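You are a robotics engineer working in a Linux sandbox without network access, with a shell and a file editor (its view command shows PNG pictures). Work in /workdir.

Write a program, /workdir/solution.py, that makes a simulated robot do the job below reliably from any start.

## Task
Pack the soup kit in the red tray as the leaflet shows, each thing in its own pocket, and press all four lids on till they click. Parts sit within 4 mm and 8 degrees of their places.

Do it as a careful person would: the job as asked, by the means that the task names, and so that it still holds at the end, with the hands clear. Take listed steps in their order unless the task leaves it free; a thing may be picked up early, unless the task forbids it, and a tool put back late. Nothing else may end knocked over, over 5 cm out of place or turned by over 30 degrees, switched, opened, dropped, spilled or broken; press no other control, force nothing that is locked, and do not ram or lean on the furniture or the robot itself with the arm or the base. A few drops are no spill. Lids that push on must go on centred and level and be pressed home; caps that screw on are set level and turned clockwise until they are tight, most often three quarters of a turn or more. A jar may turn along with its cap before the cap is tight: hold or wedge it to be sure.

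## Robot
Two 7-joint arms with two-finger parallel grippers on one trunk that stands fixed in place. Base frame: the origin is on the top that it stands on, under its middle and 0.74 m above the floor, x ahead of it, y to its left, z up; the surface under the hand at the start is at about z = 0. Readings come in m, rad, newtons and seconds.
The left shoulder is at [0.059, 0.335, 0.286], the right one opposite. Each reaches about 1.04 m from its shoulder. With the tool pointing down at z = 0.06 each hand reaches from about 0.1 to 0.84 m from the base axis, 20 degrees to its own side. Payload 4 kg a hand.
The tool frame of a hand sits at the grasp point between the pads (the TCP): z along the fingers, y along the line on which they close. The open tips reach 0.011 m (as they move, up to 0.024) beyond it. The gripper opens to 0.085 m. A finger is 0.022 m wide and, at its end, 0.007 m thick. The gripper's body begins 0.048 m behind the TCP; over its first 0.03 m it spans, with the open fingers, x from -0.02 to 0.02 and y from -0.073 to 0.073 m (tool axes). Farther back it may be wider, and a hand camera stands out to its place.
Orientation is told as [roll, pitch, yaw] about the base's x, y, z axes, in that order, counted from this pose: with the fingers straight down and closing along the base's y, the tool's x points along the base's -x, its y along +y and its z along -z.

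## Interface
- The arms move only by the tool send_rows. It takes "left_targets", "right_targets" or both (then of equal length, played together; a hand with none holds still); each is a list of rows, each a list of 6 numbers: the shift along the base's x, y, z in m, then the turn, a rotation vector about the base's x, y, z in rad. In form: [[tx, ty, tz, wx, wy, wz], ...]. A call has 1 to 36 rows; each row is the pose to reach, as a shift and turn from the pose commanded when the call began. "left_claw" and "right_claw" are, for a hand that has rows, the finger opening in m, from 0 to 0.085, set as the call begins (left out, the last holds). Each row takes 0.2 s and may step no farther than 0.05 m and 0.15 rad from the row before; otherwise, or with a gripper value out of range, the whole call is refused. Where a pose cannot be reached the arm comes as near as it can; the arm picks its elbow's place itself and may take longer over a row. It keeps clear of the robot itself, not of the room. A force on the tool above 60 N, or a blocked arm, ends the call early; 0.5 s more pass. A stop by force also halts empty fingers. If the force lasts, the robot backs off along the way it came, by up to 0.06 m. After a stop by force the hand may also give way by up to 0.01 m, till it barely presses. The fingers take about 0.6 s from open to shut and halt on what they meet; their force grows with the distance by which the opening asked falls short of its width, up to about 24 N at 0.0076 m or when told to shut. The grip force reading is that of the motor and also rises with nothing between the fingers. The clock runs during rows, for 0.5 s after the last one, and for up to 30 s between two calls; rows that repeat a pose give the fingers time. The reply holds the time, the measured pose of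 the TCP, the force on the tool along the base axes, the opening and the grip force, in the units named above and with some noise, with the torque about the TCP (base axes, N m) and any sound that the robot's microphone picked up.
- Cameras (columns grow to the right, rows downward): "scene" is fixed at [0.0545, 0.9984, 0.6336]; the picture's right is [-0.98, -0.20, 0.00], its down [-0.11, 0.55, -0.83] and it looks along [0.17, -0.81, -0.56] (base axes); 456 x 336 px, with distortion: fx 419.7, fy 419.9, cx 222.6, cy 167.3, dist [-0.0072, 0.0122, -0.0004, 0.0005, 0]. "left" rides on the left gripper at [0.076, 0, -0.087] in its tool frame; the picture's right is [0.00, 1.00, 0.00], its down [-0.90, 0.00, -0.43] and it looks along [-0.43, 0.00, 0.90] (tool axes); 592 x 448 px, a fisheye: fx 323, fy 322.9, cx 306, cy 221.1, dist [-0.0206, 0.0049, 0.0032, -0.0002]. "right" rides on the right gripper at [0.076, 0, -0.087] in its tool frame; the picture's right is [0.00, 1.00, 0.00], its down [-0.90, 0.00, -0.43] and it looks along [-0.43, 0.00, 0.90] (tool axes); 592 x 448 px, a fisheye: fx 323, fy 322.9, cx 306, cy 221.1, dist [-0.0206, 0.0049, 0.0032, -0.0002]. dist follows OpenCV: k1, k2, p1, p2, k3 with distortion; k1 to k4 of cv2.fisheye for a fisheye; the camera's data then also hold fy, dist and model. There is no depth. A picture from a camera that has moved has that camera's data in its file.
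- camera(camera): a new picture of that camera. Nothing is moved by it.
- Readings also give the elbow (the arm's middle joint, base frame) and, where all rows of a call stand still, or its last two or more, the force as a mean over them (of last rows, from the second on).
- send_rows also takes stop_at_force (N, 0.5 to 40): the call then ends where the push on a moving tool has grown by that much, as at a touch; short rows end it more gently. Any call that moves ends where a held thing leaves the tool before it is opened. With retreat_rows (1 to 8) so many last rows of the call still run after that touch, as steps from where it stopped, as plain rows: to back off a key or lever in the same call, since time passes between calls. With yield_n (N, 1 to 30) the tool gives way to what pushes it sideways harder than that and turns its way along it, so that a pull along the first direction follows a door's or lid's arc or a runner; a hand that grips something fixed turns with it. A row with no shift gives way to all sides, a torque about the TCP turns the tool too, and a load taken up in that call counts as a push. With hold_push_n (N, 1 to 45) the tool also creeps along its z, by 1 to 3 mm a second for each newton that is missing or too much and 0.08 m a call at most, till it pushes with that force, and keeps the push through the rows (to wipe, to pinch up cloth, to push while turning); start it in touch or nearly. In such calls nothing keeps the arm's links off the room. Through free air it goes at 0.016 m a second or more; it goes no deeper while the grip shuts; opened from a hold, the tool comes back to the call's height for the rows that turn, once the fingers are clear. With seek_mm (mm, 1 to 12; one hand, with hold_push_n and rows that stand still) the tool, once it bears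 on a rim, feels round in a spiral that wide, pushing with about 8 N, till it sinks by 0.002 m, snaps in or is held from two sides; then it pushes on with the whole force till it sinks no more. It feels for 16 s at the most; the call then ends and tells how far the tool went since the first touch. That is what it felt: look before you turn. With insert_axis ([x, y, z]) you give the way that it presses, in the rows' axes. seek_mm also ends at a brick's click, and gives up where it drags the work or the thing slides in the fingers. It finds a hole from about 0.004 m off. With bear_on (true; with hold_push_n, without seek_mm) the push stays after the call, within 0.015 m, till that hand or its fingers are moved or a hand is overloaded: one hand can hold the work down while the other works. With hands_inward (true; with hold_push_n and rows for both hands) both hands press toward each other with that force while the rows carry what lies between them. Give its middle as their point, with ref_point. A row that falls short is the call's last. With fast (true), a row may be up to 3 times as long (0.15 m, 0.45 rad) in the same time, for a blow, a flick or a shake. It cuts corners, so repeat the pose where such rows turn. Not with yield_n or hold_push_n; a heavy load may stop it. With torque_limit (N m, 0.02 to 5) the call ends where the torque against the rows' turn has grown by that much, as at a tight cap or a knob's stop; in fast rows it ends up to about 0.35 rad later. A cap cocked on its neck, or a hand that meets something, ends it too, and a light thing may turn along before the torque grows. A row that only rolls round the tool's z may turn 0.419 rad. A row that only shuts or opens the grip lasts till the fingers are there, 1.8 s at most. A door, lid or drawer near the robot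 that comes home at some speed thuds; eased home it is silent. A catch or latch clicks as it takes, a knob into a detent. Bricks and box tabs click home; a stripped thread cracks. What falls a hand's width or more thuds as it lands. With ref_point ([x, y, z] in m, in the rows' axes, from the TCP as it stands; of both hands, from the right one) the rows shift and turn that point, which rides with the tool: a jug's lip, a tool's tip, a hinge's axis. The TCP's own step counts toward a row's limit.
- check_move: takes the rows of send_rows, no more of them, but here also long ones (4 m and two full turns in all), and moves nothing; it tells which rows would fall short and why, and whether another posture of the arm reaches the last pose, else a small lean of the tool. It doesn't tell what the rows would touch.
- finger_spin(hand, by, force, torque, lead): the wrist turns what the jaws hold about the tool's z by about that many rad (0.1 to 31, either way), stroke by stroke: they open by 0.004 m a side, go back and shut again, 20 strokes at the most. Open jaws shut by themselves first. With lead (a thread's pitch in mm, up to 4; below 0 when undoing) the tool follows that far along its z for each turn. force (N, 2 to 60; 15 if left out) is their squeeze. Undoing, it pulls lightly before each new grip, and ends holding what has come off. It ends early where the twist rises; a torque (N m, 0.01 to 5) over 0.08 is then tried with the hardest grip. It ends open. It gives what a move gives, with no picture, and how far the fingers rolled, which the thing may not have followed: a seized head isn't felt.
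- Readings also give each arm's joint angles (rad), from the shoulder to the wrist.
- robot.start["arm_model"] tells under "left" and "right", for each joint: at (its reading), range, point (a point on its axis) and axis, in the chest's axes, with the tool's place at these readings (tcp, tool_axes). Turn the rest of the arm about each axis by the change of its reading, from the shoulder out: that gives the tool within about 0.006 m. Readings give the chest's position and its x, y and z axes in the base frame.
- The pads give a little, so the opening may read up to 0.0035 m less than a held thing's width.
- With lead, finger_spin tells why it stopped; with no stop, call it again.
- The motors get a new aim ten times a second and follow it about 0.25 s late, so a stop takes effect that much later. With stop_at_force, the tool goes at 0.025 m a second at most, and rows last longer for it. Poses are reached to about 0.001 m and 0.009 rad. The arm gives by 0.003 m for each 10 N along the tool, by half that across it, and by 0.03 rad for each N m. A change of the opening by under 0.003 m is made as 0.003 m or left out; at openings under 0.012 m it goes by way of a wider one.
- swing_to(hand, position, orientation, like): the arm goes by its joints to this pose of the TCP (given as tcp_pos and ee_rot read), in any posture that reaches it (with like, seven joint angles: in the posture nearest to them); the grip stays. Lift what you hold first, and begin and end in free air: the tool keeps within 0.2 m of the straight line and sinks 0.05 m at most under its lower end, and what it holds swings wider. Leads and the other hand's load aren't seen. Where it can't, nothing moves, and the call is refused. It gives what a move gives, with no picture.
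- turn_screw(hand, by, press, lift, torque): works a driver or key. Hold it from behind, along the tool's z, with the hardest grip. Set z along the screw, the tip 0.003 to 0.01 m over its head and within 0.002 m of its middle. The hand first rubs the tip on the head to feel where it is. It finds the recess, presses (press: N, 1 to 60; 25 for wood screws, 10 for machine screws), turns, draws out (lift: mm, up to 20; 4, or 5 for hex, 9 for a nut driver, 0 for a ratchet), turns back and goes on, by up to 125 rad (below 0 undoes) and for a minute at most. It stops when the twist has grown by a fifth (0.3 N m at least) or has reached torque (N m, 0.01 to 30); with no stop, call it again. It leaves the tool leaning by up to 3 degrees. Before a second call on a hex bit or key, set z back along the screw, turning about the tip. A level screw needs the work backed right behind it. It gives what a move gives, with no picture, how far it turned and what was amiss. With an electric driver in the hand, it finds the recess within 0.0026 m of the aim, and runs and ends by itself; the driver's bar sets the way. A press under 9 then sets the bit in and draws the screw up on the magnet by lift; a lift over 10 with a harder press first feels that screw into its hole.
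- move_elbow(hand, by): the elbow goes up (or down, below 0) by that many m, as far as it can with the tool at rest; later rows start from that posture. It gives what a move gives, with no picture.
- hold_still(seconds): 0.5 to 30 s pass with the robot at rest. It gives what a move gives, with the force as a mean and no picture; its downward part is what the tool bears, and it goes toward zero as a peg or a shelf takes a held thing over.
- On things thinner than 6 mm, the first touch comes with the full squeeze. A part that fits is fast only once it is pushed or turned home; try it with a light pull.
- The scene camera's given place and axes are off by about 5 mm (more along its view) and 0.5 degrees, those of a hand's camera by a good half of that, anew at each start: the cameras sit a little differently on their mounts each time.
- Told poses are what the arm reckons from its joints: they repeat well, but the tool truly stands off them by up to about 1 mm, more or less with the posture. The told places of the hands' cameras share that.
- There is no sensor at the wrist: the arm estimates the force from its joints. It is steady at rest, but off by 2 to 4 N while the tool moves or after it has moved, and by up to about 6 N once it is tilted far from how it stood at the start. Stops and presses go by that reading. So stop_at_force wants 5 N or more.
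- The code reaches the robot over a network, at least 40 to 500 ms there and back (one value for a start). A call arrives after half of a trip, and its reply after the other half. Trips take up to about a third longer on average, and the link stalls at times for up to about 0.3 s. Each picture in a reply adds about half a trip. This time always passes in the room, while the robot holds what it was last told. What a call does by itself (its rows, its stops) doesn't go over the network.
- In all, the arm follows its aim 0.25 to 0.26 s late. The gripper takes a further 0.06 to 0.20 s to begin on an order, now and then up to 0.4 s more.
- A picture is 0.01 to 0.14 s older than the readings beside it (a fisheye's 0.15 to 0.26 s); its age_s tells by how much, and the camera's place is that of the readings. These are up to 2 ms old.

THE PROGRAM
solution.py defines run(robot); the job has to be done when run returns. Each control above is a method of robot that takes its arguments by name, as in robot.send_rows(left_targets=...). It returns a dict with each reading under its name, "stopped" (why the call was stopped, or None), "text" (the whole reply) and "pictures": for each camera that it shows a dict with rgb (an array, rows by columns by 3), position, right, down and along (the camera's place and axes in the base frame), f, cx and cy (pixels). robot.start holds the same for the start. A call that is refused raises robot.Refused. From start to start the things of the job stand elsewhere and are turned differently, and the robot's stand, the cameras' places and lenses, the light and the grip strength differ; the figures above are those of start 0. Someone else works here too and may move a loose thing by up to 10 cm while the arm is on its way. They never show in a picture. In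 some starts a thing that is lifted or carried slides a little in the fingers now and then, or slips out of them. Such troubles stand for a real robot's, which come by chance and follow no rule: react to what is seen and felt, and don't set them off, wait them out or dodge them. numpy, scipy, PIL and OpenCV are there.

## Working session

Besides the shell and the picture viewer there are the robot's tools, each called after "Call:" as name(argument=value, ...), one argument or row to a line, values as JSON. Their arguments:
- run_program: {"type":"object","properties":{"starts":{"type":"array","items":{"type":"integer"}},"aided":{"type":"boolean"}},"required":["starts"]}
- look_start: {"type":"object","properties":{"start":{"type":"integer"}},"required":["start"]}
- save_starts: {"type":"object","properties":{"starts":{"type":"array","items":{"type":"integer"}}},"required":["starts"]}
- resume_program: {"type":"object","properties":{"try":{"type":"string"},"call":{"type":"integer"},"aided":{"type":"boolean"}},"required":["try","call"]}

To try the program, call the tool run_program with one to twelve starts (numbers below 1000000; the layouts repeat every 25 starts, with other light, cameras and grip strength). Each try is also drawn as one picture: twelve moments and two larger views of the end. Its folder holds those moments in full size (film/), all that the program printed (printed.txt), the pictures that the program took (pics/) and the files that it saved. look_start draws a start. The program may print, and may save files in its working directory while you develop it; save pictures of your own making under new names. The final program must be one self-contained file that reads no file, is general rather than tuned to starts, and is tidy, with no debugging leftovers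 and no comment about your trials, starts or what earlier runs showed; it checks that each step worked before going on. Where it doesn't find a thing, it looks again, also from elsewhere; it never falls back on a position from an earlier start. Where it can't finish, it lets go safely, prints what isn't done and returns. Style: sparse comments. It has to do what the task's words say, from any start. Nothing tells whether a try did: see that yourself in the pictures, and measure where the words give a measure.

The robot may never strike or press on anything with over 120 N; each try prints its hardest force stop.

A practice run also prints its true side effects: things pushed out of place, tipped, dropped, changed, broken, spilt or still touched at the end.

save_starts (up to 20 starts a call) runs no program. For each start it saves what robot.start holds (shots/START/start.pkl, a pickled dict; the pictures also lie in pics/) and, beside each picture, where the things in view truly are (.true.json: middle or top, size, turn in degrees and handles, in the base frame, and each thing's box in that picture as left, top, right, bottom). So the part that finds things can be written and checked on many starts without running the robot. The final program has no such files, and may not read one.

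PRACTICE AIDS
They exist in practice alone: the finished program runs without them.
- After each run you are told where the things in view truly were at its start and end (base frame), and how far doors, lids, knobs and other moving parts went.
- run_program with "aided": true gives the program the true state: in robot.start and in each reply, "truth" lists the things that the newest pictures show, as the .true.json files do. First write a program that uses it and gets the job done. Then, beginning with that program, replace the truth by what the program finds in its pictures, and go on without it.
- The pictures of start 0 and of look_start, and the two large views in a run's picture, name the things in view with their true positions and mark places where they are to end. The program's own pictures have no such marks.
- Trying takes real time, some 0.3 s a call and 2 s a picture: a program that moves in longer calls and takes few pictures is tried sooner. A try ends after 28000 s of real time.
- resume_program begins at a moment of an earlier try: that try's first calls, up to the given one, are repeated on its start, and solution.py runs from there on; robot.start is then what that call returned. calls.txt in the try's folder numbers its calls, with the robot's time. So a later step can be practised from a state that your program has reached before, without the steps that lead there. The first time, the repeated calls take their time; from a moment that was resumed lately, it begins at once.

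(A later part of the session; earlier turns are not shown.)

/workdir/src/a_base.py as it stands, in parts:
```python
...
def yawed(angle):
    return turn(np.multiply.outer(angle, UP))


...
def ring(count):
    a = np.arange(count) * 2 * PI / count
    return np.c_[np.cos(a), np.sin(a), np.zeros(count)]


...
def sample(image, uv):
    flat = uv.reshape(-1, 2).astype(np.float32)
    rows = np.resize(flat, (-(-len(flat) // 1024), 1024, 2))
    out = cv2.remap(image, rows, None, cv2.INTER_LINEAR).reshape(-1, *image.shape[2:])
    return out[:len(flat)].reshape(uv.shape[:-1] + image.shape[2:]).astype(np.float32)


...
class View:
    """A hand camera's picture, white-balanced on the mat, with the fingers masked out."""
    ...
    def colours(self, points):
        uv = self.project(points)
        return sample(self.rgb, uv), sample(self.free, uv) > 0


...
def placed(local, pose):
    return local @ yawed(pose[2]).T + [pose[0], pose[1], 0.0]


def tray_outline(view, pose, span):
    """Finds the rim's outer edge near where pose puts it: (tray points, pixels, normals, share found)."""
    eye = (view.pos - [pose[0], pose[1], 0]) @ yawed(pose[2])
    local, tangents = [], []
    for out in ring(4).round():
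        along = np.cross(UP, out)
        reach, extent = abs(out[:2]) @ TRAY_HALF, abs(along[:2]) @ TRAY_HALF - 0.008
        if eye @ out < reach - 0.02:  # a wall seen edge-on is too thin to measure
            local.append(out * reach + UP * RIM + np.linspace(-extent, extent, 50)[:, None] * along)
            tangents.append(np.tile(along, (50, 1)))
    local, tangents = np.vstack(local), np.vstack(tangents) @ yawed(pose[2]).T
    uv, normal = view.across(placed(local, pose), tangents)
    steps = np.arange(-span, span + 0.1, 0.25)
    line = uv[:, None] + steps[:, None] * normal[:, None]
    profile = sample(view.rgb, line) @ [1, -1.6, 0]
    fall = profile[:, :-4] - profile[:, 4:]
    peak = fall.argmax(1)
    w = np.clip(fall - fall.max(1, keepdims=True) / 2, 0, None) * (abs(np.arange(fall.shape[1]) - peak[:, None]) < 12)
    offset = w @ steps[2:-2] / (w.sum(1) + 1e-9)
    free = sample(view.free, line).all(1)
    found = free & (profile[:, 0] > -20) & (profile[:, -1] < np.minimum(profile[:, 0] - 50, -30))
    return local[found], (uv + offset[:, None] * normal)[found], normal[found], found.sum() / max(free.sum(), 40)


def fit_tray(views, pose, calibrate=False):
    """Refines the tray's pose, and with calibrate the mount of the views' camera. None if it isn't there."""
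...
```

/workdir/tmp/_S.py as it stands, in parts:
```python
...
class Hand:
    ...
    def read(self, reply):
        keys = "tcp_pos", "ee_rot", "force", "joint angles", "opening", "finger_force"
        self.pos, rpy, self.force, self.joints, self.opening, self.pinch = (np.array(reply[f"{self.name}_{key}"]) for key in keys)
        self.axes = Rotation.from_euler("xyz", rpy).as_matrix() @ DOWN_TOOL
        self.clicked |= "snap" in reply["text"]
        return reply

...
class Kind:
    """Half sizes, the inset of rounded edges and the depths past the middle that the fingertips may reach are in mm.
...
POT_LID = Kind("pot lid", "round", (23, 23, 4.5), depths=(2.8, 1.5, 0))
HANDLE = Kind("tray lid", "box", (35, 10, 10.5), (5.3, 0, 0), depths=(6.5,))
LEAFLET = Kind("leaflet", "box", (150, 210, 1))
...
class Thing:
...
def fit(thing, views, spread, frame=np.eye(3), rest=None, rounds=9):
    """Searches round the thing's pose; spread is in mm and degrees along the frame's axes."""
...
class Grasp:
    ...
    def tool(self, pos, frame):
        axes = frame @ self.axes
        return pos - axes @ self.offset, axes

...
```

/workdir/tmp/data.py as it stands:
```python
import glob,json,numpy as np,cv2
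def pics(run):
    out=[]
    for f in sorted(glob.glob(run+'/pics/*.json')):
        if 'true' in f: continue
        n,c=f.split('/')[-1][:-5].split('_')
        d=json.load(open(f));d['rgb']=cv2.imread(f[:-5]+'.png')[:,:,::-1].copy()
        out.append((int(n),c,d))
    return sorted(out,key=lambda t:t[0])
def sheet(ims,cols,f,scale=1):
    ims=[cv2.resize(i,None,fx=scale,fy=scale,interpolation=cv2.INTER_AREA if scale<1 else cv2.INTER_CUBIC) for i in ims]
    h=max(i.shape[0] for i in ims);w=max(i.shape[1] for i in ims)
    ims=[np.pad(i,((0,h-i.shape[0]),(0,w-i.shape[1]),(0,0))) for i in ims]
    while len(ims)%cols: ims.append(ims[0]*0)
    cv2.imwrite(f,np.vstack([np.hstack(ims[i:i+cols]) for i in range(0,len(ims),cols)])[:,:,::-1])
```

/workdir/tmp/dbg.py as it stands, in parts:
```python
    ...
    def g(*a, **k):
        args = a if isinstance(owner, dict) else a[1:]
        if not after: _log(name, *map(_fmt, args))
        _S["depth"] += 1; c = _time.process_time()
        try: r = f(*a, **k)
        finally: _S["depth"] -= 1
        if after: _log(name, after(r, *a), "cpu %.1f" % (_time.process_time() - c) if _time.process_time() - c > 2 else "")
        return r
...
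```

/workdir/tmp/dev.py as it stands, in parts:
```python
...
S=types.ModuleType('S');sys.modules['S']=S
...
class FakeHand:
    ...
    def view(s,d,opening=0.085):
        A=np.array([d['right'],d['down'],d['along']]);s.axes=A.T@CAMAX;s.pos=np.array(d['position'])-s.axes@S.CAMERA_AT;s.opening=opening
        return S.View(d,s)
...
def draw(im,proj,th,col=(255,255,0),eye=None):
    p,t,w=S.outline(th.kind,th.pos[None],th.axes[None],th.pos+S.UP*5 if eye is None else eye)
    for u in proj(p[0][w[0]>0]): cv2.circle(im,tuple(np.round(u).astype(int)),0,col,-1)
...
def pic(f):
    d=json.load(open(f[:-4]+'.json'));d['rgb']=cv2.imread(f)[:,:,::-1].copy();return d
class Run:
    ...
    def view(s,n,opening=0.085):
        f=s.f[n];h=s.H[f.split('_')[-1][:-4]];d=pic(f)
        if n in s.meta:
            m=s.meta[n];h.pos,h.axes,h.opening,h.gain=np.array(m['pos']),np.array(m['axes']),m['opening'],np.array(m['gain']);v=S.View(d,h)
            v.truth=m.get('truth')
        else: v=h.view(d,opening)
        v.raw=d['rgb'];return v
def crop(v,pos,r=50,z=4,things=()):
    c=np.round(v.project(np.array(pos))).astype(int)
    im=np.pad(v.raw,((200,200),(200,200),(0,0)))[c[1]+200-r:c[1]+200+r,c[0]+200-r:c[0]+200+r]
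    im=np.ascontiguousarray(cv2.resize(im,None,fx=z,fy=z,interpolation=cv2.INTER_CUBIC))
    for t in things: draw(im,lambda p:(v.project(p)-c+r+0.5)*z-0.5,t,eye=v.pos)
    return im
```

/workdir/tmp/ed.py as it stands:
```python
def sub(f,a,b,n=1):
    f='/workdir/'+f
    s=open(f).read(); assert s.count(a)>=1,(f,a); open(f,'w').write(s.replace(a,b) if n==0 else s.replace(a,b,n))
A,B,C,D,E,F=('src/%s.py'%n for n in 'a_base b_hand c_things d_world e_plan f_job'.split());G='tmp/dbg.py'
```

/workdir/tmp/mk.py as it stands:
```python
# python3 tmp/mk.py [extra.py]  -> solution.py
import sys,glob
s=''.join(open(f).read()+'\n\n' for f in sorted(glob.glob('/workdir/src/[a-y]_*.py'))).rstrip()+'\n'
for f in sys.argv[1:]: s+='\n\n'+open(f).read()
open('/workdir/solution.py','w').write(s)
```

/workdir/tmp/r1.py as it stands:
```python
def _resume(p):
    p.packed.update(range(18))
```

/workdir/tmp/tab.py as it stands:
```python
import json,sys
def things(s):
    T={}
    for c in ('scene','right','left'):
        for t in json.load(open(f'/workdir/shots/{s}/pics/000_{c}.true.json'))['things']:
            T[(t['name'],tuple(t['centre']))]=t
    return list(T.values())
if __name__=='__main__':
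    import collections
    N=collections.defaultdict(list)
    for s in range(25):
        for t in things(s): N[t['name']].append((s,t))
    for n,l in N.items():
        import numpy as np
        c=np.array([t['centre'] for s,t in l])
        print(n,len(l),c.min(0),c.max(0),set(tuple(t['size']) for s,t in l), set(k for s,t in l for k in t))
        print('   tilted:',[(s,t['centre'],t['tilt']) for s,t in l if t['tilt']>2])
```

Call:
resume_program(
  try="029_start6",
  call=870,
  aided=true,
)

```text
start 6: the program ran to its end; ended at 3393 s after 721 calls; force stops 0; side effects: none; picture: runs/040_start6/film.png
truly, at the start (base frame, m): black soup ball middle [0.252, 0.386, 0.023], turned 146.0 degrees; black soup ball middle [0.152, 0.345, 0.013], turned 57.0 degrees; black soup ball middle [0.23, 0.482, 0.023], turned -78.0 degrees; white fish ball middle [0.311, 0.334, 0.023], turned -89.0 degrees; white fish ball middle [0.312, 0.407, 0.023], turned -78.0 degrees; white fish ball middle [0.31, 0.479, 0.023], turned -83.0 degrees; fried tofu piece middle [0.391, 0.331, 0.022], turned -115.0 degrees; fried tofu piece middle [0.418, 0.486, 0.022], turned -111.0 degrees; dumpling middle [0.473, 0.33, 0.024], turned -91.0 degrees; dumpling middle [0.419, 0.396, 0.024], turned 16.0 degrees; small lime middle [0.375, 0.54, 0.013], turned 75.0 degrees; braised quail egg middle [0.561, 0.527, 0.012], turned -168.0 degrees; white seasoning pot middle [0.167, 0.421, 0.013], turned -54.0 degrees; yellow seasoning pot middle [0.172, 0.165, 0.013], turned 88.0 degrees; blue seasoning pot middle [0.232, 0.322, 0.023], turned -106.0 degrees; pot lid middle [0.178, -0.025, 0.011], turned 116.0 degrees
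truly, at the end (base frame, m): black soup ball middle [0.364, 0.256, 0.026], turned -143.0 degrees; black soup ball middle [0.366, 0.213, 0.026], turned 50.0 degrees; black soup ball middle [0.364, 0.172, 0.026], turned -127.0 degrees; white fish ball middle [0.323, 0.256, 0.026], turned -134.0 degrees; white fish ball middle [0.323, 0.215, 0.026], turned 161.0 degrees; white fish ball middle [0.322, 0.171, 0.026], turned -53.0 degrees; fried tofu piece middle [0.326, 0.087, 0.025], turned -180.0 degrees; fried tofu piece middle [0.326, 0.13, 0.025], turned -90.0 degrees; dumpling middle [0.372, 0.087, 0.027], turned -76.0 degrees; dumpling middle [0.371, 0.13, 0.027], turned -15.0 degrees; small lime middle [0.414, 0.085, 0.026], turned 60.0 degrees; braised quail egg middle [0.451, 0.088, 0.026], turned -91.0 degrees; white seasoning pot middle [0.431, 0.247, 0.026], turned -68.0 degrees; yellow seasoning pot middle [0.43, 0.188, 0.026], turned 58.0 degrees; blue seasoning pot middle [0.432, 0.13, 0.026], turned -120.0 degrees; pot lid middle [0.43, 0.188, 0.037], turned 76.0 degrees
116 Trouble: the tray lid is not where it was in the fingers
216 Trouble: the tray has moved
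319 Trouble: the tray has moved
415 Trouble: the tray has moved
515 Trouble: the tray has moved
616 Trouble: the tray has moved
714 Trouble: the tray has moved
721 Not done: tray lid
calls 721 t 3393.1 cpu 97
```

```bash
cd /workdir/tmp; sed -n 1,75p ../runs/040_start6/log.txt | cut -c1-170; cat > b.py <<'EOF'
from dev import *
R=Run('/workdir/runs/040_start6')
ims=[]
for n in (116,216,319):
    v=R.view(n);m=R.meta[n];off,ax=np.array(m['held'][1]),np.array(m['held'][2])
    t=S.Thing(S.HANDLE,v.tcp+v.tool@off,v.tool@ax.T)
    im=np.ascontiguousarray(v.raw.copy());draw(im,v.project,t,eye=v.pos);ims.append(im)
cv2.imwrite('v.png',np.hstack(ims)[:,:,::-1])
EOF
python3 b.py
```

```text
   0    0.0  recover
   0    0.0  survey [0. 0. 0.]
   1 1788.8   grip 85.0 -> at [451.1  80.6  92.9] ax(yaw -60 slant 0) F [-0.1  1.9  0.4] open 85.1/0.1N 
   2 1791.1   grip 85.0 -> at [ 400. -400.  300.] ax(yaw 180 slant 0) F [ 0.4  1.6 -0.5] open 85.1/0.1N 
  84 1961.8     found 1 of 1 trli(420,-83,31)0.56
  84 1961.8  inspect_all
  96 1987.1   track_tray 382.8 171.4 -0.08 
  96 1987.1   fit in check_pocket <white ball [323.6 255.1  26. ] tilt 0 yaw 90 s0.81> moved [ 0.6 -0.4  0. ] colour 0.01  | true white fish ball [-0.6  0.9 -0. ]
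  96 1987.1   fit in check_pocket <white ball [323.3 255.2  31. ] tilt 0 yaw 90 s0.83> moved [-0.3  0.1  5. ] colour 0.01  | true white fish ball [-0.3  0.8 -5. ]
  96 1987.1   fit in check_pocket <white ball [322.8 214.   26. ] tilt 0 yaw 90 s0.84> moved [-0.1  0.5  0. ] colour 0.01  | true white fish ball [ 0.2  1.  -0. ]
  96 1987.1   fit in check_pocket <white ball [322.8 214.4  27.8] tilt 0 yaw 90 s0.85> moved [0.  0.5 1.8] colour 0.01  | true white fish ball [ 0.2  0.6 -1.8]
  96 1987.1   fit in check_pocket <white ball [322.  170.8  26. ] tilt 0 yaw 90 s0.80> moved [-0.8 -0.7  0. ] colour 0.01  | true white fish ball [-0.   0.2 -0. ]
  96 1987.1   fit in check_pocket <white ball [322.  170.9  26.3] tilt 0 yaw 90 s0.80> moved [0.  0.1 0.3] colour 0.01  | true white fish ball [-0.   0.1 -0.3]
  96 1987.1   fit in check_pocket <black ball [364.3 253.2  26. ] tilt 0 yaw 90 s0.69> moved [-0.7 -2.2  0. ] colour 0.01  | true black soup ball [-0.3  2.8 -0. ]
  96 1987.1   fit in check_pocket <black ball [363.1 253.5  30.9] tilt 0 yaw 90 s0.72> moved [-1.1  0.3  4.9] colour 0.01  | true black soup ball [ 0.9  2.5 -4.9]
  96 1987.1   fit in check_pocket <black ball [366. 213.  26.] tilt 0 yaw 90 s0.69> moved [ 1.1 -0.5  0. ] colour 0.01  | true black soup ball [-0.  0. -0.]
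  96 1987.1   fit in check_pocket <black ball [367.  212.2  22.4] tilt 0 yaw 90 s0.71> moved [ 1.  -0.8 -3.6] colour 0.01  | true black soup ball [-1.   0.8  3.6]
  96 1987.1   fit in check_pocket <black ball [364.8 171.   26. ] tilt 0 yaw 90 s0.73> moved [-0.1 -0.4  0. ] colour 0.02  | true black soup ball [-0.8  1.  -0. ]
  96 1987.1   fit in check_pocket <black ball [364.9 170.9  25.6] tilt 0 yaw 90 s0.73> moved [ 0.1 -0.1 -0.4] colour 0.02  | true black soup ball [-0.9  1.1  0.4]
  96 1987.1   fit in check_pocket <tofu [325.3  86.9  25. ] tilt 0 yaw 90 s0.76> moved [ 0.6 -0.6  0. ] colour 0.01  | true fried tofu piece [0.7 0.1 0. ]
  96 1987.1   fit in check_pocket <tofu [325.3  86.9  25.1] tilt 2 yaw 90 s0.77> moved [-0.1 -0.   0.1] colour 0.01  | true fried tofu piece [ 0.7  0.1 -0.1]
  96 1987.1   fit in check_pocket <tofu [325.7 129.4  25. ] tilt 0 yaw 90 s0.71> moved [ 0.9 -0.1  0. ] colour 0.00  | true fried tofu piece [0.3 0.6 0. ]
  96 1987.1   fit in check_pocket <tofu [325.8 128.2  24.2] tilt 6 yaw 90 s0.76> moved [ 0.1 -1.2 -0.8] colour 0.00  | true fried tofu piece [0.2 1.8 0.8]
  96 1987.1   fit in check_pocket <dumpling [370.8  86.8  27. ] tilt 0 yaw 90 s0.69> moved [ 0.1 -0.6  0. ] colour 0.38  | true dumpling [ 1.2  0.2 -0. ]
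  96 1987.1   fit in check_pocket <dumpling [371.2  86.9  25.6] tilt 3 yaw 90 s0.70> moved [ 0.4  0.1 -1.4] colour 0.40  | true dumpling [0.8 0.1 1.4]
  96 1987.1   fit in check_pocket <dumpling [370.9 129.6  27. ] tilt 0 yaw 90 s0.69> moved [0.1 0.2 0. ] colour 0.35  | true dumpling [ 0.1  0.4 -0. ]
  96 1987.1   fit in check_pocket <dumpling [371.2 129.2  26.2] tilt 3 yaw 90 s0.71> moved [ 0.3 -0.4 -0.8] colour 0.36  | true dumpling [-0.2  0.8  0.8]
  96 1987.1   fit in check_pocket <lime [413.4  85.5  26. ] tilt 0 yaw 90 s0.86> moved [-0.3  0.1  0. ] colour 0.06  | true small lime [ 0.6 -0.5 -0. ]
  96 1987.1   fit in check_pocket <lime [413.4  85.5  26.1] tilt 0 yaw 90 s0.86> moved [-0.1  0.   0.1] colour 0.06  | true small lime [ 0.6 -0.5 -0.1]
  96 1987.1   fit in check_pocket <egg [450.8  88.1  24.5] tilt 0 yaw 90 s0.61> moved [3.1 2.8 0. ] colour 0.17  | true braised quail egg [ 0.2 -0.1  1.5]
  96 1987.1   fit in check_pocket <egg [450.1  88.3  26.4] tilt 0 yaw 90 s0.63> moved [-0.7  0.2  1.9] colour 0.17  | true braised quail egg [ 0.9 -0.3 -0.4]
  96 1987.1  transfer 18
  96 1987.1   plan [<left off [ 0.   0.  17.5] pitch 0>, [[420.3 -83.6  49. ], ax(yaw -90 slant 0)], True] 
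  96 1987.1   use left
  97 1991.0   grip 32.0 -> at [414.7   8.8 108.6] ax(yaw -90 slant 0) F [-1.5  2.7 -0.2] open 32.3/0.1N 
 100 1994.2   locate <tray lid [419.8 -81.9  31.5] tilt 0 yaw -90 s0.69> 
 100 1994.2   plan [<left off [ 0.   0.  17.5] pitch 0>, [[419.8 -81.9  49. ], ax(yaw -90 slant 0)], True] 
 100 1994.2   pick <tray lid [419.8 -81.9  31.5] tilt 0 yaw -90 s0.69> <left off [ 0.   0.  17.5] pitch 0> [419.8 -81.9  49. ] ax(yaw -90 slant 0)
 101 1996.8    grip 32.0 -> at [ 419.9 -159.6  114.9] ax(yaw -90 slant 0) F [-2.1  0.3 -1. ] open 32.3/0.2N 
 108 2006.3    settle err [ 0.8  0.6 -0.4] 
 110 2007.5    fit in pick <tray lid [419.9 -83.5  31.5] tilt 0 yaw -90 s0.52> moved [ 0.1 -1.6  0. ] colour 0.01 
 111 2013.1    lower True to [419.8 -81.9  49. ] at [419.2 -82.2  48.5] ax(yaw -90 slant 0) F [-1.2  1.5 -0.1] open 32.3/0.0N 
 111 2013.1    settle err [-0.6 -0.3 -0.5] 
 112 2015.4    grip 0.0 -> at [419.  -82.5  48.8] ax(yaw -90 slant 0) F [-0.8  0.2  0.7] open 22.1/27.2N 
 113 2017.9   press_on 18
 116 2022.0    fit in check_hold <tray lid [383.1  96.   96.6] tilt 0 yaw -90 s0.27> moved [0.  0.  1.2] colour 0.06 
 116 2022.0  PRINT Trouble: the tray lid is not where it was in the fingers
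 116 2022.0  recover
 116 2022.0   set_aside <tray lid [419.8 -81.9  31.5] tilt 0 yaw -90 s0.69>
 119 2028.3     settle err [-0.1  0.  -0.2] 
 119 2028.3    bring [[419.8 -82.6  48.8], ax(yaw -90 slant 0)] 
 121 2035.7    lower True to [419.8 -82.6  48.8] at [419.4 -82.3  49.4] ax(yaw -90 slant 0) F [-0.2  0.2 -0.6] open 22.1/26.3N 
 121 2035.7    let_go
 122 2037.8     grip 32.0 -> at [419.5 -82.4  49.4] ax(yaw -90 slant 0) F [ 0.   0.4 -0.7] open 32.0/0.1N 
 124 2042.4  survey [-12.1  17.6   0. ]
 127 2051.1   grip 85.0 -> at [330.1 540.1 299.8] ax(yaw -90 slant 6) F [-0.8  0.5 -1.2] open 85.1/0.0N 
 128 2053.0   grip 85.0 -> at [ 399.9 -400.2  300.4] ax(yaw 180 slant 0) F [ 1.3  1.1 -1.3] open 85.1/0.0N 
 186 2183.2     found 1 of 1 trli(419,-84,31)0.54
 186 2183.2  inspect_all
 198 2208.8   track_tray 383.1 171.3 -0.14 
 198 2208.8   fit in check_pocket <white ball [323.7 255.1  26. ] tilt 0 yaw 90 s0.82> moved [ 0.4 -0.3  0. ] colour 0.01  | true white fish ball [-0.7  0.9  0. ]
 198 2208.8   fit in check_pocket <white ball [323.5 255.1  29.7] tilt 0 yaw 90 s0.83> moved [-0.2  0.1  3.7] colour 0.01  | true white fish ball [-0.5  0.9 -3.7]
 198 2208.8   fit in check_pocket <white ball [323.1 213.9  26. ] tilt 0 yaw 90 s0.84> moved [-0.   0.5  0. ] colour 0.00  | true white fish ball [-0.1  1.1  0. ]
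 198 2208.8   fit in check_pocket <white ball [323.2 214.3  27.2] tilt 0 yaw 90 s0.84> moved [0.  0.3 1.2] colour 0.00  | true white fish ball [-0.2  0.7 -1.2]
 198 2208.8   fit in check_pocket <white ball [322.1 171.   26. ] tilt 0 yaw 90 s0.81> moved [-0.9 -0.4  0. ] colour 0.01  | true white fish ball [-0.1  0.   0. ]
 198 2208.8   fit in check_pocket <white ball [322.1 171.1  26.4] tilt 0 yaw 90 s0.81> moved [0.  0.1 0.4] colour 0.01  | true white fish ball [-0.1 -0.1 -0.4]
 198 2208.8   fit in check_pocket <black ball [364.3 253.3  26. ] tilt 0 yaw 90 s0.67> moved [-0.9 -2.1  0. ] colour 0.01  | true black soup ball [-0.3  2.7  0. ]
 198 2208.8   fit in check_pocket <black ball [363.3 253.5  30.6] tilt 0 yaw 90 s0.70> moved [-1.   0.3  4.6] colour 0.01  | true black soup ball [ 0.7  2.5 -4.6]
 198 2208.8   fit in check_pocket <black ball [366.2 213.2  26. ] tilt 0 yaw 90 s0.70> moved [ 1.  -0.2  0. ] colour 0.01  | true black soup ball [-0.2 -0.2  0. ]
 198 2208.8   fit in check_pocket <black ball [367.1 212.3  22.4] tilt 0 yaw 90 s0.72> moved [ 0.9 -0.8 -3.6] colour 0.01  | true black soup ball [-1.1  0.7  3.6]
 198 2208.8   fit in check_pocket <black ball [365.  171.3  26. ] tilt 0 yaw 90 s0.74> moved [-0.1 -0.1  0. ] colour 0.02  | true black soup ball [-1.   0.7  0. ]
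 198 2208.8   fit in check_pocket <black ball [365.  171.3  25.8] tilt 0 yaw 90 s0.74> moved [ 0.  -0.  -0.2] colour 0.02  | true black soup ball [-1.   0.7  0.2]
 198 2208.8   fit in check_pocket <tofu [325.6  87.   25. ] tilt 0 yaw 90 s0.74> moved [ 0.7 -0.5  0. ] colour 0.01  | true fried tofu piece [0.4 0.  0. ]
 198 2208.8   fit in check_pocket <tofu [325.4  87.1  25.4] tilt 3 yaw 90 s0.75> moved [-0.2  0.2  0.4] colour 0.01  | true fried tofu piece [ 0.6 -0.1 -0.4]
 198 2208.8   fit in check_pocket <tofu [325.9 129.6  25. ] tilt 0 yaw 90 s0.72> moved [0.9 0.2 0. ] colour 0.00  | true fried tofu piece [0.1 0.4 0. ]
```

View /workdir/tmp/v.png

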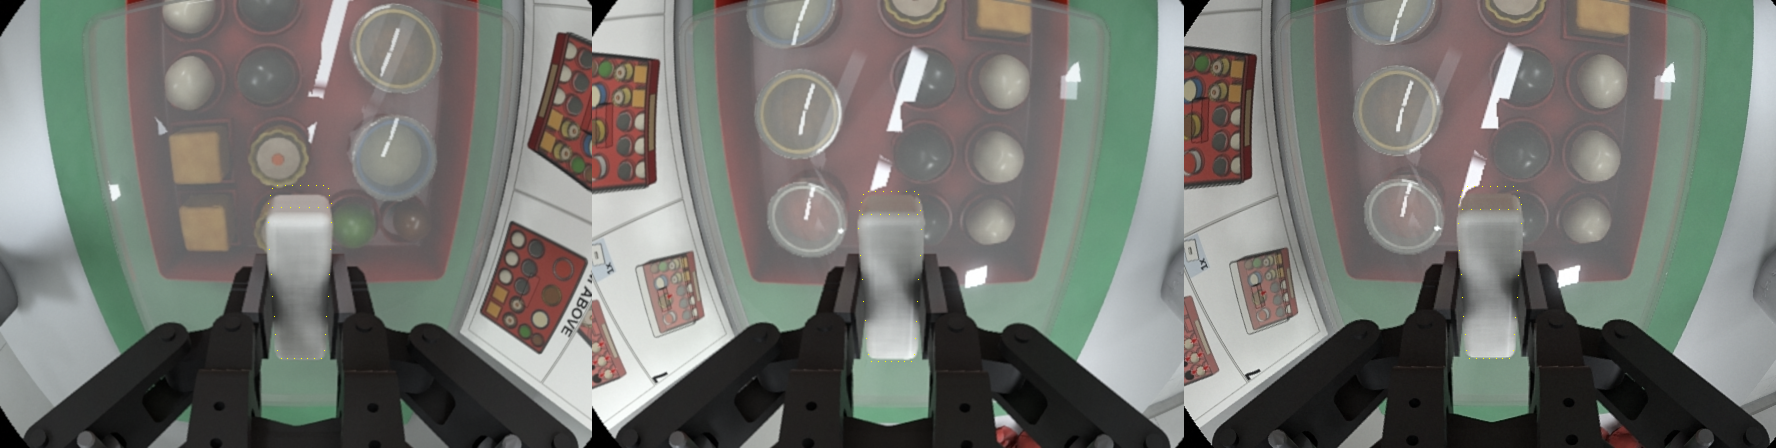

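```bash
cd /workdir/tmp; cat > b.py <<'EOF'
from dev import *
import itertools
R=Run('/workdir/runs/040_start6')
ns=[n for n in R.meta if n<=110]
V=[R.view(n) for n in ns]
c=np.array([0.42,-0.083,0.0315])
V=[v for v in V if v.colours(c+S.ring(8)*0.035)[1].mean()>0.8 and np.linalg.norm(v.pos-c)<0.33]
print(len(V))
res=[]
for L,W,top_,bot in itertools.product((33,34,35,36),(10,10.5,11),(41,42,43,44),(21,23)):
    k=S.Kind('h','box',(L,W,(top_-bot)/2))
    t=S.fit(S.Thing(k,np.r_[c[:2],(top_+bot)/2000],S.yawed(np.pi/2)),V,(1,1,0,0,0,1),rounds=4)
    res.append((round(t.score,3),L,W,top_,bot,t.pos*1000))
for r in sorted(res,key=lambda r:-r[0])[:8]: print(r)
_,L,W,top_,bot,p=max(res,key=lambda r:r[0])
k=S.Kind('h','box',(L,W,(top_-bot)/2));t=S.Thing(k,p/1000,S.yawed(np.pi/2))
V=sorted(V,key=lambda v:np.linalg.norm(v.pos-c))[:6]
ims=[crop(v,c,100,3,[t]) for v in V]
cv2.imwrite('v.png',np.vstack([np.hstack(ims[:3]),np.hstack(ims[3:])])[:,:,::-1])
for v in V: print(S.fit(t,[v],(2,2,0,0,0,2)).pos*1000, S.fit(S.Thing(S.HANDLE,c,t.axes),[v],(2,2,0,0,0,2)).pos*1000)
for n in (116,216):
    v=R.view(n);pose=np.array([0.3828,0.1714,0])
    for p in ([0.085,0.0,S.RIM],[-0.085,0.0,S.RIM],[0.05,0.11*(1 if n==216 else -1),S.RIM]):
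        d=np.array([np.sign(p[0]),0,0]) if p[1]==0 else np.array([0,np.sign(p[1]),0])
        rgb=v.colours(S.placed(np.array(p)+np.arange(-8,9,2)[:,None]*d/1000,pose))[0];print(n,rgb@[1,-1.6,0],rgb[0],rgb[-1])
EOF
python3 b.py
```

```text
4
(np.float64(0.586), 34, 10, 41, 23, array([420.05, -83.52,  32.  ]))
(np.float64(0.586), 34, 10.5, 41, 23, array([420.09, -83.45,  32.  ]))
(np.float64(0.578), 35, 10.5, 41, 23, array([420.1 , -83.81,  32.  ]))
(np.float64(0.573), 35, 10, 41, 23, array([420.1 , -83.85,  32.  ]))
(np.float64(0.571), 34, 10.5, 41, 21, array([420.08, -83.75,  31.  ]))
(np.float64(0.569), 34, 10, 41, 21, array([420.02, -83.8 ,  31.  ]))
(np.float64(0.567), 33, 10, 41, 23, array([420.07, -82.52,  32.  ]))
(np.float64(0.566), 34, 11, 41, 23, array([420.08, -83.48,  32.  ]))Traceback (most recent call last):
  File "/workdir/tmp/b.py", line 19, in <module>
    cv2.imwrite('v.png',np.vstack([np.hstack(ims[:3]),np.hstack(ims[3:])])[:,:,::-1])
                        ~~~~~~~~~^^^^^^^^^^^^^^^^^^^^^^^^^^^^^^^^^^^^^^^^^
    return _nx.concatenate(arrs, 0, dtype=dtype, casting=casting)
           ~~~~~~~~~~~~~~~^^^^^^^^^^^^^^^^^^^^^^^^^^^^^^^^^^^^^^^
ValueError: all the input array dimensions except for the concatenation axis must match exactly, but along dimension 1, the array at index 0 has size 1800 and the array at index 1 has size 600
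```

View /workdir/tmp/v.png

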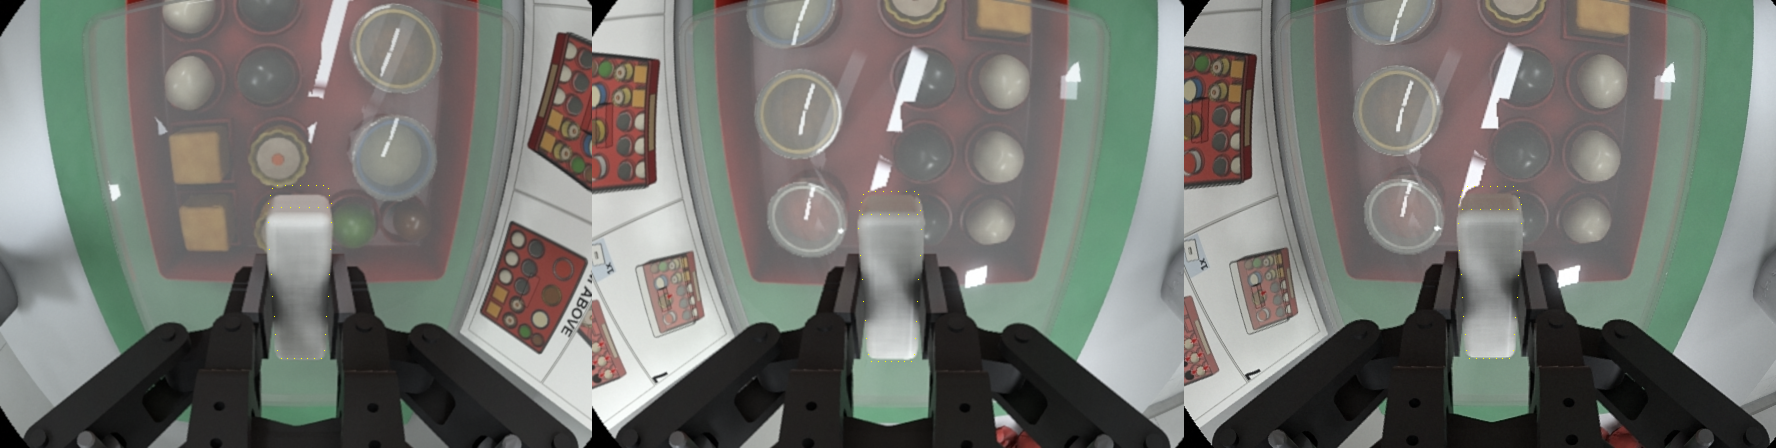

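```bash
cd /workdir/tmp; cat > b.py <<'EOF'
from dev import *
import itertools
R=Run('/workdir/runs/040_start6')
ns=[n for n in R.meta if n<=110]
V=[R.view(n) for n in ns]
c=np.array([0.42,-0.083,0.0315])
V=[v for v in V if v.colours(c+S.ring(8)*0.03)[1].mean()>0.5 and np.linalg.norm(v.pos-c)<0.36]
print(len(V))
k=S.Kind('h','box',(35,11,10.5),inset=1.2);t=S.Thing(k,np.array([0.4201,-0.0835,0.0315]),S.yawed(np.pi/2))
V=sorted(V,key=lambda v:np.linalg.norm(v.pos-c))[:6]
ims=[crop(v,c,100,3,[t]) for v in V]
ims+=[ims[0]*0]*6
cv2.imwrite('v.png',np.vstack([np.hstack(ims[:3]),np.hstack(ims[3:6])])[:,:,::-1])
for v in V: print(v.pos*1000,S.fit(t,[v],(2,2,0,0,0,2)).pos*1000, S.fit(S.Thing(S.HANDLE,c,t.axes),[v],(2,2,0,0,0,2)).pos*1000)
for n in (116,216):
    v=R.view(n);pose=np.array([0.3828,0.1714,0])
    for p in ([0.085,0.0,S.RIM],[-0.085,0.0,S.RIM],[0.05,0.11*(1 if n==216 else -1),S.RIM]):
        d=np.array([np.sign(p[0]),0,0]) if p[1]==0 else np.array([0,np.sign(p[1]),0])
        rgb=v.colours(S.placed(np.array(p)+np.arange(-8,9,2)[:,None]*d/1000,pose))[0];print(n,rgb@[1,-1.6,0],rgb[0],rgb[-1])
EOF
python3 b.py
```

```text
8
[421.67  -6.89 170.8 ] [419.61 -83.13  31.5 ] [419.84 -83.53  31.5 ]
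[420.98 -84.31 199.82] [419.25 -83.22  31.5 ] [419.74 -81.89  31.5 ]
[416.67  83.59 193.71] [420.09 -83.68  31.5 ] [420.21 -85.02  31.5 ]
[ 399.48 -199.9   318.16] [420.11 -84.51  31.5 ] [420.28 -84.64  31.5 ]
[507.82  91.16 297.53] [420.46 -83.03  31.5 ] [420.68 -83.18  31.5 ]
[ 240.47 -119.3   317.95] [420.43 -83.48  31.5 ] [420.58 -83.66  31.5 ]
116 [-23.2 -19.8 -18.4 -14.4 -32.4 -75.8 -80.  -78.4 -80. ] [100.  77.  77.] [ 96. 110.  97.]
116 [-36.2 -33.2 -32.2 -29.2 -57.2 -84.6 -88.4 -90.6 -90.6] [111.  92.  91.] [111. 126. 113.]
116 [-23.6 -20.2 -18.8 -18.4 -42.2 -72.6 -76.8 -78.4 -78.4] [106.  81.  80.] [ 96. 109.  97.]
216 [-29.8 -27.4 -25.  -21.4 -33.6 -74.4 -81.2 -84.4 -86.6] [95. 78. 76.] [ 99. 116. 101.]
216 [ -38.4  -36.   -52.2  -79.8  -95.4 -108.8 -108.8  -97.4  -87.2] [104.  89.  88.] [108. 122. 110.]
216 [-36.2 -34.8 -30.8 -31.  -55.8 -86.8 -90.4 -91.  -93.2] [103.  87.  87.] [110. 127. 111.]
```

View /workdir/tmp/v.png

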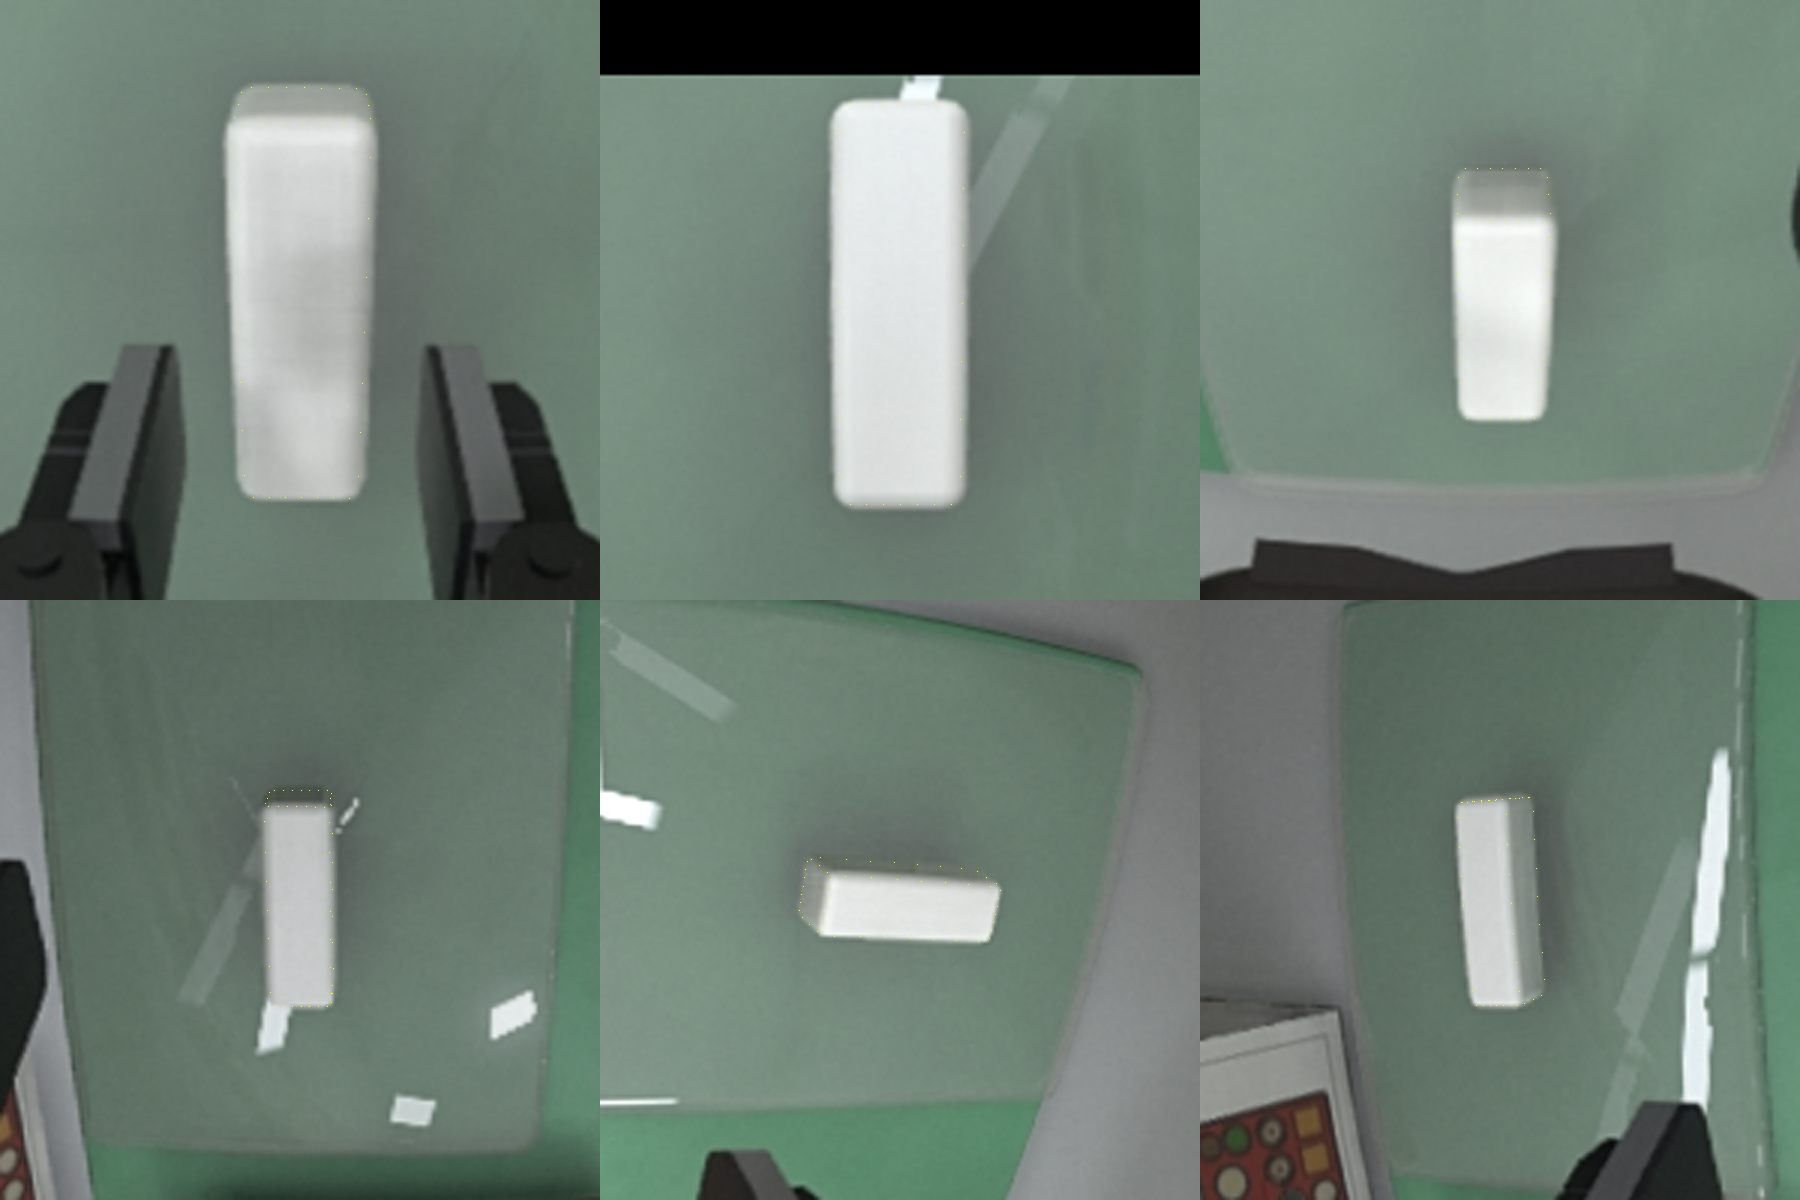

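```bash
cd /workdir/tmp; cat > a.py <<'EOF'
from ed import *
sub(A,'''    profile = sample(view.rgb, line) @ [1, -1.6, 0]
''','''    rgb = sample(view.rgb, line)
    profile = rgb @ [1, -1.6, 0]
''')
sub(A,"found = free & (profile[:, 0] > -20) & (profile[:, -1] < np.minimum(profile[:, 0] - 50, -30))","found = free & (rgb[:, 0, 0] > rgb[:, 0, 1] + 6) & (profile[:, -1] < np.minimum(profile[:, 0] - 35, -30))")
sub(C,'(35, 10, 10.5), (5.3, 0, 0), depths=(6.5,))','(35, 11, 10.5), (5.3, 0, 0), depths=(6.5,), inset=1.1)')
EOF
python3 a.py; cat > b.py <<'EOF'
from dev import *
R=Run('/workdir/runs/040_start6')
for n,m in R.meta.items():
    if not m['held']: continue
    v=R.view(n);off,ax=np.array(m['held'][1]),np.array(m['held'][2])
    t=S.Thing(S.HANDLE,v.tcp+v.tool@off,v.tool@ax.T)
    f=S.fit(t,[v],(0,0,3,0,0,0));g=S.fit(t,[v],(2,0,2,0,3,0),frame=t.axes)
    tr=S.fit_tray([v],np.array([0.384,0.170,0.01]))
    print(n,m['hand'],round(f.score,2),(f.pos-t.pos)*1000,round(g.score,2),(g.pos-t.pos)@t.axes*1000,np.degrees(g.tilt).round(1),tr is not None and tr*1000,[round(S.tray_outline(v,tr,5)[3],2)] if tr is not None else '')
# regression on bare-tray views
import importlib.util
old=types.ModuleType('O');sys.modules['O']=old;exec(''.join(open(f).read()+'\n' for f in sorted(glob.glob('/workdir/tmp/src_v1/[a]_*.py'))),old.__dict__)
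for run in ('029_start1','029_start9','029_start3'):
    R=Run('/workdir/runs/'+run);d=[];bad=0
    for n,m in R.meta.items():
        if not m['held'] or m['held'][0]=='pot lid': continue
        v=R.view(n);h=v.hand;vo=old.View(pic(R.f[n]),h)
        a,b=S.fit_tray([v],np.array([0.384,0.170,0.01])),old.fit_tray([vo],np.array([0.384,0.170,0.01]))
        if a is None or b is None: print(n,a,b);continue
        d.append((a-b)*1000)
    print(run,len(d),np.abs(d).max(0))
EOF
python3 b.py
```

```text
116 left 0.43 [0.   0.   3.34] 0.57 [ 2.57 -0.   -0.16] 1.7 [383.05 171.31  -2.41] [np.float64(0.92)]
216 left 0.44 [0.   0.   0.17] 0.49 [-0.08 -0.   -0.34] 2.6 [383.33 171.48  -0.4 ] [np.float64(0.86)]
319 right 0.48 [0.   0.   1.58] 0.49 [ 2.57 -0.   -2.31] 4.3 [383.13 171.25  -2.54] [np.float64(0.86)]
415 right 0.55 [0.   0.   1.43] 0.57 [ 0.71 -0.   -0.17] 2.2 [383.13 171.6   -5.83] [np.float64(0.92)]
515 left 0.52 [0.  0.  2.3] 0.55 [1.16 0.   0.15] 1.4 [383.19 170.99  -3.18] [np.float64(0.92)]
616 left 0.37 [0.   0.   0.22] 0.45 [-0.54 -0.   -0.32] 3.2 [383.52 171.56   0.62] [np.float64(0.85)]
714 right 0.47 [0.   0.   0.94] 0.51 [-0.41 -0.    0.8 ] 2.6 [383.13 171.46  -1.98] [np.float64(0.86)]
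029_start1 16 [0.01 0.62 0.16]
029_start9 13 [0.01 0.21 0.12]
029_start3 12 [0.01 0.01 0.06]
```

```bash
cd /workdir; python3 tmp/mk.py tmp/dbg.py tmp/r1.py; echo ok
```

```text
ok
```

Call:
resume_program(
  try="029_start6",
  call=870,
  aided=true,
)

```text
start 6: the program ran to its end; ended at 2042 s after 123 calls; force stops 0; side effects: none; picture: runs/041_start6/film.png
truly, at the start (base frame, m): black soup ball middle [0.252, 0.386, 0.023], turned 146.0 degrees; black soup ball middle [0.152, 0.345, 0.013], turned 57.0 degrees; black soup ball middle [0.23, 0.482, 0.023], turned -78.0 degrees; white fish ball middle [0.311, 0.334, 0.023], turned -89.0 degrees; white fish ball middle [0.312, 0.407, 0.023], turned -78.0 degrees; white fish ball middle [0.31, 0.479, 0.023], turned -83.0 degrees; fried tofu piece middle [0.391, 0.331, 0.022], turned -115.0 degrees; fried tofu piece middle [0.418, 0.486, 0.022], turned -111.0 degrees; dumpling middle [0.473, 0.33, 0.024], turned -91.0 degrees; dumpling middle [0.419, 0.396, 0.024], turned 16.0 degrees; small lime middle [0.375, 0.54, 0.013], turned 75.0 degrees; braised quail egg middle [0.561, 0.527, 0.012], turned -168.0 degrees; white seasoning pot middle [0.167, 0.421, 0.013], turned -54.0 degrees; yellow seasoning pot middle [0.172, 0.165, 0.013], turned 88.0 degrees; blue seasoning pot middle [0.232, 0.322, 0.023], turned -106.0 degrees; pot lid middle [0.178, -0.025, 0.011], turned 116.0 degrees
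truly, at the end (base frame, m): black soup ball middle [0.364, 0.255, 0.026], turned -143.0 degrees; black soup ball middle [0.366, 0.213, 0.026], turned 50.0 degrees; black soup ball middle [0.364, 0.171, 0.026], turned -127.0 degrees; white fish ball middle [0.323, 0.255, 0.026], turned -134.0 degrees; white fish ball middle [0.323, 0.214, 0.026], turned 161.0 degrees; white fish ball middle [0.321, 0.17, 0.026], turned -53.0 degrees; fried tofu piece middle [0.326, 0.087, 0.025], turned -180.0 degrees; fried tofu piece middle [0.326, 0.129, 0.025], turned -90.0 degrees; dumpling middle [0.371, 0.086, 0.027], turned -76.0 degrees; dumpling middle [0.371, 0.129, 0.027], turned -15.0 degrees; small lime middle [0.413, 0.084, 0.026], turned 60.0 degrees; braised quail egg middle [0.451, 0.087, 0.026], turned -91.0 degrees; white seasoning pot middle [0.431, 0.246, 0.026], turned -68.0 degrees; yellow seasoning pot middle [0.43, 0.187, 0.026], turned 58.0 degrees; blue seasoning pot middle [0.432, 0.129, 0.026], turned -120.0 degrees; pot lid middle [0.43, 0.187, 0.037], turned 76.0 degrees
123 The kit is packed and all four lids have clicked.
calls 123 t 2042.3 cpu 16
```

```bash
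cd /workdir; tail -28 runs/041_start6/log.txt | cut -c1-170
```

```text
  96 1988.1   fit in check_pocket <egg [451.1  88.1  24.5] tilt 0 yaw 90 s0.59> moved [3.1 2.9 0. ] colour 0.18  | true braised quail egg [-0.1 -0.1  1.5]
  96 1988.1   fit in check_pocket <egg [450.2  88.4  26.5] tilt 0 yaw 90 s0.61> moved [-0.8  0.3  2. ] colour 0.18  | true braised quail egg [ 0.8 -0.4 -0.5]
  96 1988.1  transfer 18
  96 1988.1   plan [<left off [ 0.   0.  17.5] pitch 0>, [[420.  -83.2  49. ], ax(yaw -90 slant 0)], True] 
  96 1988.1   use left
  97 1992.3   grip 34.0 -> at [414.4   9.7 108.4] ax(yaw -90 slant 0) F [-0.1  1.  -0.6] open 34.6/0.0N 
 100 1995.5   locate <tray lid [419.7 -83.2  31.5] tilt 0 yaw -89 s0.66> 
 100 1995.5   plan [<left off [ 0.   0.  17.5] pitch 0>, [[419.7 -83.2  49. ], ax(yaw -89 slant 0)], True] 
 100 1995.5   pick <tray lid [419.7 -83.2  31.5] tilt 0 yaw -89 s0.66> <left off [ 0.   0.  17.5] pitch 0> [419.7 -83.2  49. ] ax(yaw -89 slant 0)
 101 1998.0    grip 34.0 -> at [ 420.2 -159.5  114.6] ax(yaw -90 slant 0) F [-0.9  1.  -0.5] open 34.6/0.0N 
 104 2002.3    settle err [ 0.4  0.2 -0.3] 
 106 2003.4    fit in pick <tray lid [420.2 -82.9  31.5] tilt 0 yaw -89 s0.58> moved [0.5 0.3 0. ] colour 0.01 
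 107 2008.9    lower True to [419.7 -83.2  49. ] at [419.2 -83.4  49. ] ax(yaw -89 slant 0) F [ 0.2  0.8 -0.2] open 34.6/0.0N 
 107 2008.9    settle err [-0.5 -0.2  0. ] 
 108 2011.2    grip 0.0 -> at [419.3 -83.4  49.4] ax(yaw -89 slant 0) F [-0.4  1.9  0.6] open 22.1/26.8N 
 109 2013.8   press_on 18
 112 2018.0    fit in check_hold <tray lid [383.   95.8  95.4] tilt 0 yaw -90 s0.53> moved [0.  0.  0.6] colour 0.06 
 112 2018.0    track_tray 383.2 170.7 -0.15 
 113 2020.5     settle err [ 0.   0.1 -0.1] 
 113 2020.5    bring [[383.2 170.5  82.9], ax(yaw -90 slant 0)] 
 114 2023.2    lower True to [383.2 170.5  92.9] at [383.2 170.3  93.3] ax(yaw -90 slant 0) F [-1.2  0.6 -1.6] open 22.1/27.0N 
 115 2024.5    settle err [ 0.  -0.2  0.4] 
 116 2027.2    lower True to [383.2 170.5  85.9] at [382.8 170.7  85.4] ax(yaw -90 slant 0) F [-0.5  0.9  0.5] open 22.1/26.3N 
 119 2032.1    HEARD snap
 119 2032.1    let_go
 120 2034.6     grip 34.0 -> at [383.1 170.2  82.2] ax(yaw -90 slant 0) F [-0.9  1.5  0.2] open 33.9/0.0N 
 121 2036.9  recover
 123 2042.3  PRINT The kit is packed and all four lids have clicked.
```

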